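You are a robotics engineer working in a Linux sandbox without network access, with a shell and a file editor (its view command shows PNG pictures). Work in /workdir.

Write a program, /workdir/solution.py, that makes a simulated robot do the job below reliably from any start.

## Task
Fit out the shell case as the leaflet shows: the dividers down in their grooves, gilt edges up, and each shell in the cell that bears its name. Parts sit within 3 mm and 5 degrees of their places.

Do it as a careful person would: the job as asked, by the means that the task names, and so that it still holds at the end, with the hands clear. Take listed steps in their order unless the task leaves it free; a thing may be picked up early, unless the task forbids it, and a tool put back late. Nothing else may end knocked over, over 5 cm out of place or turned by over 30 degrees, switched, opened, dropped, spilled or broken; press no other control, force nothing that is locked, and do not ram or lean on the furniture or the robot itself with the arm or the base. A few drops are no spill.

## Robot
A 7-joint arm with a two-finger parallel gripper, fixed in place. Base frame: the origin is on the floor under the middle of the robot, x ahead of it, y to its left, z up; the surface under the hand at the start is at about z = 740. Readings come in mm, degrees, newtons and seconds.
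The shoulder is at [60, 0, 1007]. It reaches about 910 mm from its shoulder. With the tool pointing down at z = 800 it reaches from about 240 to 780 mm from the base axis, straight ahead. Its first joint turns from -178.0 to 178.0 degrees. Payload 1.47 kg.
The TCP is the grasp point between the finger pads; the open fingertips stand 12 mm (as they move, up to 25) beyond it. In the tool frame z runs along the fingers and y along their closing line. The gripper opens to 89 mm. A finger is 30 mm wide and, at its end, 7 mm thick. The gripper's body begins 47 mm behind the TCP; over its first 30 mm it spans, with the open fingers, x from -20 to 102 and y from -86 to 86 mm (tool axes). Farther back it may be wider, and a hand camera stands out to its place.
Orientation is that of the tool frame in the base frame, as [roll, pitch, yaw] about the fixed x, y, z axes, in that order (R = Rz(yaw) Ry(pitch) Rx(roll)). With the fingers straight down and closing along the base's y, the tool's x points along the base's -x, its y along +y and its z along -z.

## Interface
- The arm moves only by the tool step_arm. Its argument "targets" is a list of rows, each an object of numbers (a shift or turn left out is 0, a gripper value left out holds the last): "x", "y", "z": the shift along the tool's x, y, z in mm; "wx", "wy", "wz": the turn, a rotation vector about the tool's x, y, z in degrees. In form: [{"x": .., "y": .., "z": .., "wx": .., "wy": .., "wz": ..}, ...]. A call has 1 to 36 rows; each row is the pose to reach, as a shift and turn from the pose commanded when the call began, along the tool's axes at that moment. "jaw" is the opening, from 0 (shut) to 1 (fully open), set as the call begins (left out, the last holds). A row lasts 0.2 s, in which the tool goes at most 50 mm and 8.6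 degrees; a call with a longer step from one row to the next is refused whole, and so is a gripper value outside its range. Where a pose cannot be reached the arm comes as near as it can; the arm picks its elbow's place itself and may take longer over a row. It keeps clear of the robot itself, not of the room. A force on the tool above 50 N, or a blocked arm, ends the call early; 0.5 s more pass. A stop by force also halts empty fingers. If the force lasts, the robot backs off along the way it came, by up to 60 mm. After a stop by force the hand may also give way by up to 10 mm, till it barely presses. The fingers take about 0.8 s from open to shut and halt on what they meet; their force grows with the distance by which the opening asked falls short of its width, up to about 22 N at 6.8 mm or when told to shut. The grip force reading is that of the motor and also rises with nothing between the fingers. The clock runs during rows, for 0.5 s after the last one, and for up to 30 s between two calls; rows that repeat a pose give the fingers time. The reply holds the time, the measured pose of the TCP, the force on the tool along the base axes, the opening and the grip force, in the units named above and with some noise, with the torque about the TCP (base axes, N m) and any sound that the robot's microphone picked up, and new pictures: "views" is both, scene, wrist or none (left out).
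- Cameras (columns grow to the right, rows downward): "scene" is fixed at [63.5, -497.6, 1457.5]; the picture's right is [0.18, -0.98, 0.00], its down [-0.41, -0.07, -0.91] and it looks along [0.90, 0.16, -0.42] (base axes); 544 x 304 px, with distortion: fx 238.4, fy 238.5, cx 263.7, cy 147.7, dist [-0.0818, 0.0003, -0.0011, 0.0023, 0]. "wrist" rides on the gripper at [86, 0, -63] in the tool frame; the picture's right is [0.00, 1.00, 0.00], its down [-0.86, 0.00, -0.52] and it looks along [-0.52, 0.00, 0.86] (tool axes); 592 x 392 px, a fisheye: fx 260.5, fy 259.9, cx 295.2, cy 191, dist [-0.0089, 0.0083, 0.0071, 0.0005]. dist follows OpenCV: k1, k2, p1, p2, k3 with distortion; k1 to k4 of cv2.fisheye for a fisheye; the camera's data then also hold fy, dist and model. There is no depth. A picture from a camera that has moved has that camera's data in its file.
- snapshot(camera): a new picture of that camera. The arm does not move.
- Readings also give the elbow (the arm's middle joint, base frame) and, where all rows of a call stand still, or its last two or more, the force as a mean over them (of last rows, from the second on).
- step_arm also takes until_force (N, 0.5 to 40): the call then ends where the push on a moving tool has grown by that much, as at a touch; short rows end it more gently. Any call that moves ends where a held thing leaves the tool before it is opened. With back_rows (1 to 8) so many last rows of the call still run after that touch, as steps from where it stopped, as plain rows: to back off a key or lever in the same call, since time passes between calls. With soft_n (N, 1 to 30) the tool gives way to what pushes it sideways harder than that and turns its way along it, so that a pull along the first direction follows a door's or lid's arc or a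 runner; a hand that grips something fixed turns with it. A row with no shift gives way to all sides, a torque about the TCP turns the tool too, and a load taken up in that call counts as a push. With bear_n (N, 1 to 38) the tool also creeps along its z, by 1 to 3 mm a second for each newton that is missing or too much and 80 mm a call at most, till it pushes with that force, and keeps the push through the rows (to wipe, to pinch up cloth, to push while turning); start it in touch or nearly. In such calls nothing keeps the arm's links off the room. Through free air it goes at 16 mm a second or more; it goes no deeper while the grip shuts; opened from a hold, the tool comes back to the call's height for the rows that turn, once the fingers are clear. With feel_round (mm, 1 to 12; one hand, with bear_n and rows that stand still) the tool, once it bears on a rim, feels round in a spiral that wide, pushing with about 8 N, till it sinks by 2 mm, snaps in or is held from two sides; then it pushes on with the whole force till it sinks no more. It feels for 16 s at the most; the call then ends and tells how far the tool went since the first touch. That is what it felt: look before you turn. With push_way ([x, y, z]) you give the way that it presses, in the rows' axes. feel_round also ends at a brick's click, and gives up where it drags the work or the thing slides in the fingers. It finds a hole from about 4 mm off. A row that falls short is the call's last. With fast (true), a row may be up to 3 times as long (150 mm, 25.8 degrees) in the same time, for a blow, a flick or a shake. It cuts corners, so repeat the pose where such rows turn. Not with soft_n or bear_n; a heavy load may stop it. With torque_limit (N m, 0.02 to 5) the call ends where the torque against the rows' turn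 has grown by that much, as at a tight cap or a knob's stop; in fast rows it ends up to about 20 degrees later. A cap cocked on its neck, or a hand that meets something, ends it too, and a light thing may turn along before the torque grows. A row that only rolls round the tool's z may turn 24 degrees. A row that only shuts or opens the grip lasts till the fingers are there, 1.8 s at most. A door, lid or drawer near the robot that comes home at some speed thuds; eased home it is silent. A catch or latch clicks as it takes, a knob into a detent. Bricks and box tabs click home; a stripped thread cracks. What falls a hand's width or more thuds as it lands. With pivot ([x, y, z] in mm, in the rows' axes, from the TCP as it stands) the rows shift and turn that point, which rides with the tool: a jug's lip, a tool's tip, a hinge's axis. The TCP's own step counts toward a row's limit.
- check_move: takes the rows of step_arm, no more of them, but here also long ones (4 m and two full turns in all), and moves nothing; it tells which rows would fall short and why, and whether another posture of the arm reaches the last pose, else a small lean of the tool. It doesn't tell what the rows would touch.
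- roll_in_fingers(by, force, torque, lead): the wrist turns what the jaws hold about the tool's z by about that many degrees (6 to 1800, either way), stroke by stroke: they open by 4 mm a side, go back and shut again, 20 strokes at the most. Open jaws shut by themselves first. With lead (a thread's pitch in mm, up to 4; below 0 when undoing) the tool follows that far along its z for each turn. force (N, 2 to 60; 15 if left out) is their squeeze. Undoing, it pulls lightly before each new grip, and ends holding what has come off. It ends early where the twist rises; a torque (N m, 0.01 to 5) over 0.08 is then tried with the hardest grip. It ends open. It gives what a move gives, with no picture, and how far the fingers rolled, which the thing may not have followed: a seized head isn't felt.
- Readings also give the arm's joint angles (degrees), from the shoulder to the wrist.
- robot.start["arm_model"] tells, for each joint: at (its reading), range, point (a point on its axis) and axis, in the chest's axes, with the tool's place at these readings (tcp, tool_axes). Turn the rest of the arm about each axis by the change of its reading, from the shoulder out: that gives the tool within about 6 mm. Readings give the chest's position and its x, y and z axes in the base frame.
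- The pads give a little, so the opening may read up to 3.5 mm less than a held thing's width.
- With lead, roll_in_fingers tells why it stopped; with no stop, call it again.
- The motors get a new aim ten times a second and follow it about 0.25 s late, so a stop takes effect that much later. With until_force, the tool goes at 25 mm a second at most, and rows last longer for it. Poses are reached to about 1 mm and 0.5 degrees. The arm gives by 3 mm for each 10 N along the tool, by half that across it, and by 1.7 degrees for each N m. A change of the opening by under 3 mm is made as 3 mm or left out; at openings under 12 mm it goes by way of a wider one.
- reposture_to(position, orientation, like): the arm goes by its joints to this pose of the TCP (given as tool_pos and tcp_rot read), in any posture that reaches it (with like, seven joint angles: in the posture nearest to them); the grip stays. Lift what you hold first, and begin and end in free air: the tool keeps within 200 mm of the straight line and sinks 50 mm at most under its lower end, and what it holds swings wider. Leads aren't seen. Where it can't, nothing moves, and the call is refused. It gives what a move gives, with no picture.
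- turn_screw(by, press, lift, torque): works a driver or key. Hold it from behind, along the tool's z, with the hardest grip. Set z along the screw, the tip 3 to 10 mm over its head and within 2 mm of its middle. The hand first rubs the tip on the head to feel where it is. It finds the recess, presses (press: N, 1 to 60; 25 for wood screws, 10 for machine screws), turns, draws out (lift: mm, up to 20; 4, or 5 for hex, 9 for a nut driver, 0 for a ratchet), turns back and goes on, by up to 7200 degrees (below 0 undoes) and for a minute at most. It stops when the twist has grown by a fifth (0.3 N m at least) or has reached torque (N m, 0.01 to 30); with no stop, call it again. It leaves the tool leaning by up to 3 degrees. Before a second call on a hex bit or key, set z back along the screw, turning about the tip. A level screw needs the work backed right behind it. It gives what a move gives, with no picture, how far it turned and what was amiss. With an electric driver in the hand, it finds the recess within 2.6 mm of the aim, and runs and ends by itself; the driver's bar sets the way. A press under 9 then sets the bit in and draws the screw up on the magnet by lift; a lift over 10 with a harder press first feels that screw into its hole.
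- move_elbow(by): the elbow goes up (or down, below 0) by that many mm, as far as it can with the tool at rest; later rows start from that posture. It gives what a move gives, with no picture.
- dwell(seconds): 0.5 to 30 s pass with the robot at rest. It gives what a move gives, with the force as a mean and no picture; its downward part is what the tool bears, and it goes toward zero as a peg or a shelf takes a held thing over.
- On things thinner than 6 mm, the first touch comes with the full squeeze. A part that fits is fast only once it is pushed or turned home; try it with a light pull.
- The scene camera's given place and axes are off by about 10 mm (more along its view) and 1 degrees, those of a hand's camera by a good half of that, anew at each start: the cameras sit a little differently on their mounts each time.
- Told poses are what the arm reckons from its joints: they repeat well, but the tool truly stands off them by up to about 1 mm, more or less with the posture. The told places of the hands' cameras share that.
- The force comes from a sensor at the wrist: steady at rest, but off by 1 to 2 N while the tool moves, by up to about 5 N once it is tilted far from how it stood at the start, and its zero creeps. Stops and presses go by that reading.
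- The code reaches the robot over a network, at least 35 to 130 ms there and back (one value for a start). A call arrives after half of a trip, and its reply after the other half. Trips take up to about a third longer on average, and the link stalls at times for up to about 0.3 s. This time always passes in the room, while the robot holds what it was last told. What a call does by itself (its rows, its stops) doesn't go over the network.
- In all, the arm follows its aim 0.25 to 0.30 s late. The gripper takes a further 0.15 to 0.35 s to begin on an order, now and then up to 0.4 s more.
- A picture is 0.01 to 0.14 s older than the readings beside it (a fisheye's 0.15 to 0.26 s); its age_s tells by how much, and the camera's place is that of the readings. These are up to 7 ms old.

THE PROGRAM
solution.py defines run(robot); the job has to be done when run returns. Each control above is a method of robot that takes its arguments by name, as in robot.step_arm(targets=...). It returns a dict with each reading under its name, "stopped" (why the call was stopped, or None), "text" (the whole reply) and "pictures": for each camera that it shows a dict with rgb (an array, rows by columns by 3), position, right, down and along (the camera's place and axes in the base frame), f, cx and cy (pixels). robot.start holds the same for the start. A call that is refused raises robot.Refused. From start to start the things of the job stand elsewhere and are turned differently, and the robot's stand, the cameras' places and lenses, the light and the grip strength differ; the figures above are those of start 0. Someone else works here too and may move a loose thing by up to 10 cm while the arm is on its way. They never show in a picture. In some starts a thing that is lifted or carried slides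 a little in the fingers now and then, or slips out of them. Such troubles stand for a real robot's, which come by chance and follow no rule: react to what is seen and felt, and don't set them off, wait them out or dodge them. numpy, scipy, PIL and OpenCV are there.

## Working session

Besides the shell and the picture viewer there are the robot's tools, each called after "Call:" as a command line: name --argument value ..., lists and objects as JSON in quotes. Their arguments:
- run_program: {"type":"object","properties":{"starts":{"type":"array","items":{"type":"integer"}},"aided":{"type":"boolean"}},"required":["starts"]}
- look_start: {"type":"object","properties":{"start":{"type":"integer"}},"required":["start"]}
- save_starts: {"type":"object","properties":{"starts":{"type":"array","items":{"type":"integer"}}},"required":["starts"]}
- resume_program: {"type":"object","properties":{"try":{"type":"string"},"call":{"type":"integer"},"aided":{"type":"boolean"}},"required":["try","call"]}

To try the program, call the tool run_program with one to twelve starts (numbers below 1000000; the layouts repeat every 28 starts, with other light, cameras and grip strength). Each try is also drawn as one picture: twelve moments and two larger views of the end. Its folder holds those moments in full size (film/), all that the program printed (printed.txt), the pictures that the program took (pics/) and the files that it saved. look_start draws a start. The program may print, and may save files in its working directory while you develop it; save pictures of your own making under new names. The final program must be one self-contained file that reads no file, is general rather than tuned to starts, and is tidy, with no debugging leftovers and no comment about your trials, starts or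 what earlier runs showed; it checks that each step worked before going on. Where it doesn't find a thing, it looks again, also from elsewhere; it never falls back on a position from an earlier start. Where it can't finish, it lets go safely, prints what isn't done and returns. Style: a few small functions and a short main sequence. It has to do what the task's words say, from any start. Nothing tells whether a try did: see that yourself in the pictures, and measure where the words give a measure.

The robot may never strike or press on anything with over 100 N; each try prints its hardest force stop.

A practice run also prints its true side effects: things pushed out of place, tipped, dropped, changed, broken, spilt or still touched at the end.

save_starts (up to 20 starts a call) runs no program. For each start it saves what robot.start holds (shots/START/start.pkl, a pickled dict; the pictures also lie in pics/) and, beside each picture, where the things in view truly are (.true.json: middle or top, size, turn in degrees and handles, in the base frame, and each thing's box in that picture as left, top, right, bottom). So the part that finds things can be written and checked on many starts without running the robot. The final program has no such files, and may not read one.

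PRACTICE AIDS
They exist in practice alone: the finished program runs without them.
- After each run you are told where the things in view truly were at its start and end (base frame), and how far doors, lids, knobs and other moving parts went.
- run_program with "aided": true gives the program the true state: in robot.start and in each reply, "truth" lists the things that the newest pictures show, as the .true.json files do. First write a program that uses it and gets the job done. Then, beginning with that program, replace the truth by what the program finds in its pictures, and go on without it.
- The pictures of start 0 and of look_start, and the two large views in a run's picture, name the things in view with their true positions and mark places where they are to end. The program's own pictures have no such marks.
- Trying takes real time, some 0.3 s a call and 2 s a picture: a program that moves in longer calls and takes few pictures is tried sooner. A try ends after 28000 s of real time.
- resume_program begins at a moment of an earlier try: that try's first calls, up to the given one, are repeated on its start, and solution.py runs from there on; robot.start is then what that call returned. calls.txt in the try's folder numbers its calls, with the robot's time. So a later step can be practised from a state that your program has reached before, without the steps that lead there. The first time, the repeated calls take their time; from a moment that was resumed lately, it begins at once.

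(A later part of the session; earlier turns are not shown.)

View /workdir/view/end090.png

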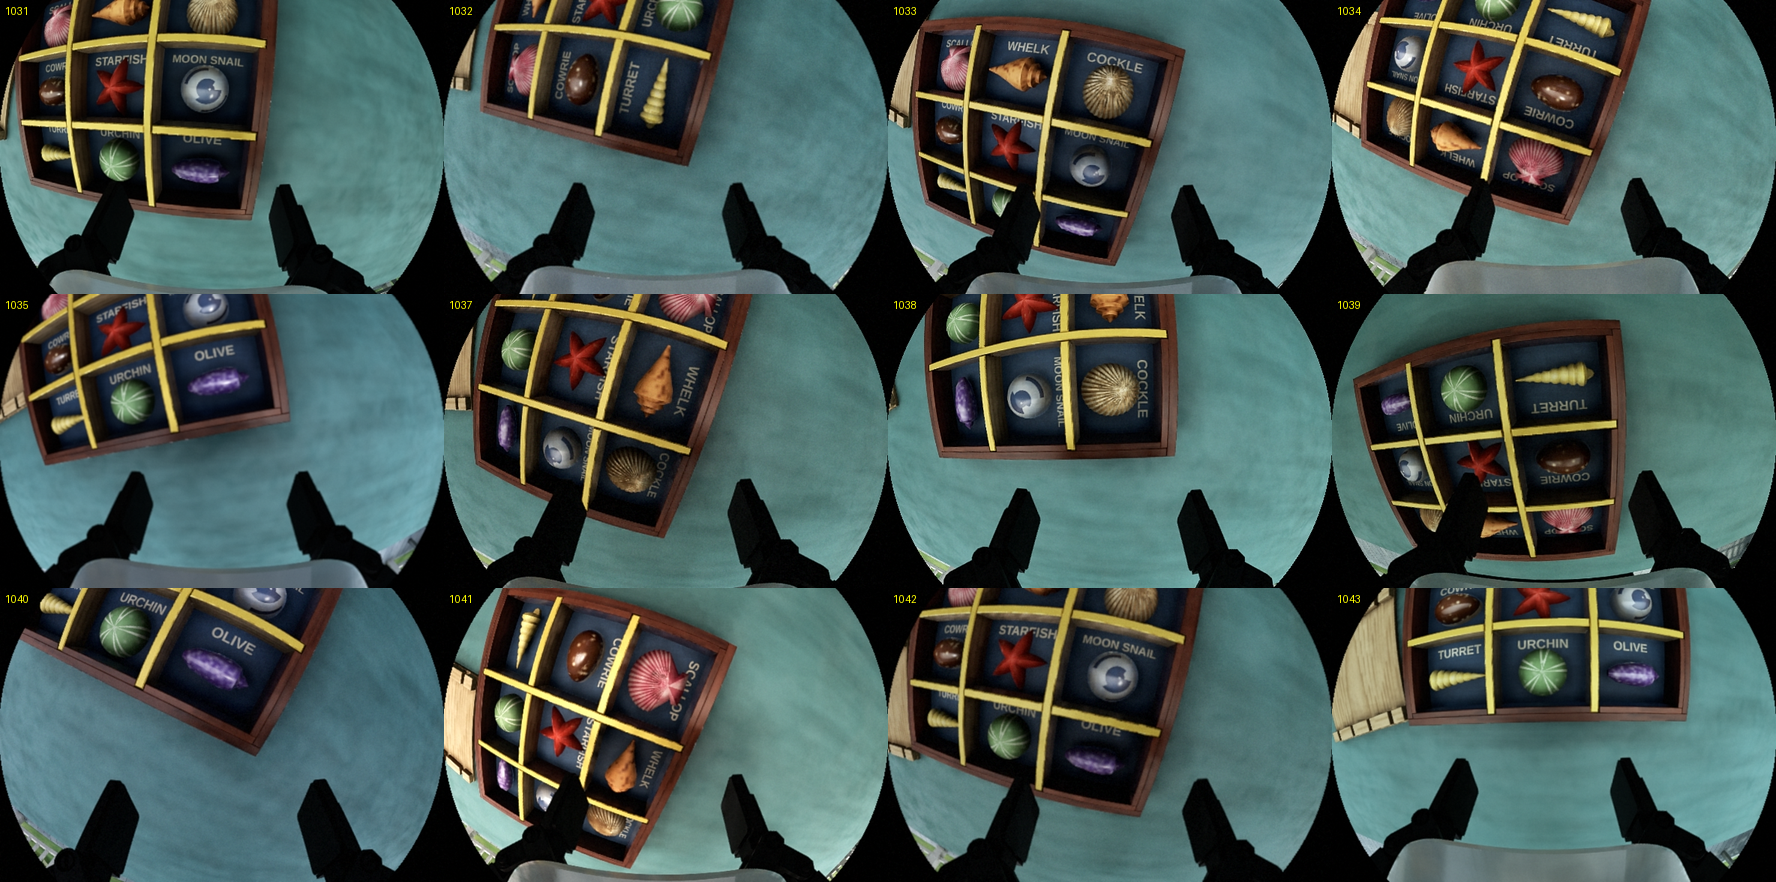

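```bash
cd /workdir && grep -n "#" solution.py | cut -c1-130; grep -n -i -E "\b(trial|practice|aided|truth|debug|todo|earlier run|start [0-9])" solution.py; grep -n -E "^import|^from|print\(|open\(|\.load|imread|imwrite" solution.py; head -14 solution.py; cmp solution.py runs/090_start1043/solution.py && echo same
```

```text
26:# ---------------------------------------------------------------- geometry
136:# ---------------------------------------------------------------- pictures
204:# ---------------------------------------------------------------- the arm
303:# ---------------------------------------------------------------- finding things by colour
366:# ---------------------------------------------------------------- measuring things by their edges
429:# ---------------------------------------------------------------- the case and the leaflet
491:# ---------------------------------------------------------------- keeping clear
540:# ---------------------------------------------------------------- looking around
724:# ---------------------------------------------------------------- the dividers
979:# ---------------------------------------------------------------- a divider that has slipped out
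1261:# ---------------------------------------------------------------- the shells
1478:# ---------------------------------------------------------------- moving the shells
1726:# ---------------------------------------------------------------- shells that have slipped out
2039:# ---------------------------------------------------------------- each shell to its place
2160:# ---------------------------------------------------------------- the job
6:import collections
7:import copy
8:import itertools
10:import cv2
11:import numpy as np
12:from scipy import ndimage, optimize
13:from scipy.spatial.transform import Rotation
2168:            print(f"Trouble: {trouble}")
2204:    print("Not done: " + "; ".join(amiss) if amiss else "The case is fitted out.")
"""Fit out the shell case: long dividers, short dividers, then the nine shells.

Lengths are in mm and angles in degrees. A pose is [x, y, z, yaw, pitch, roll]; for the tool,
yaw is the heading of its camera side, and pitch and roll lean the fingers ahead and to the left.
"""
import collections
import copy
import itertools

import cv2
import numpy as np
from scipy import ndimage, optimize
from scipy.spatial.transform import Rotation

same
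```

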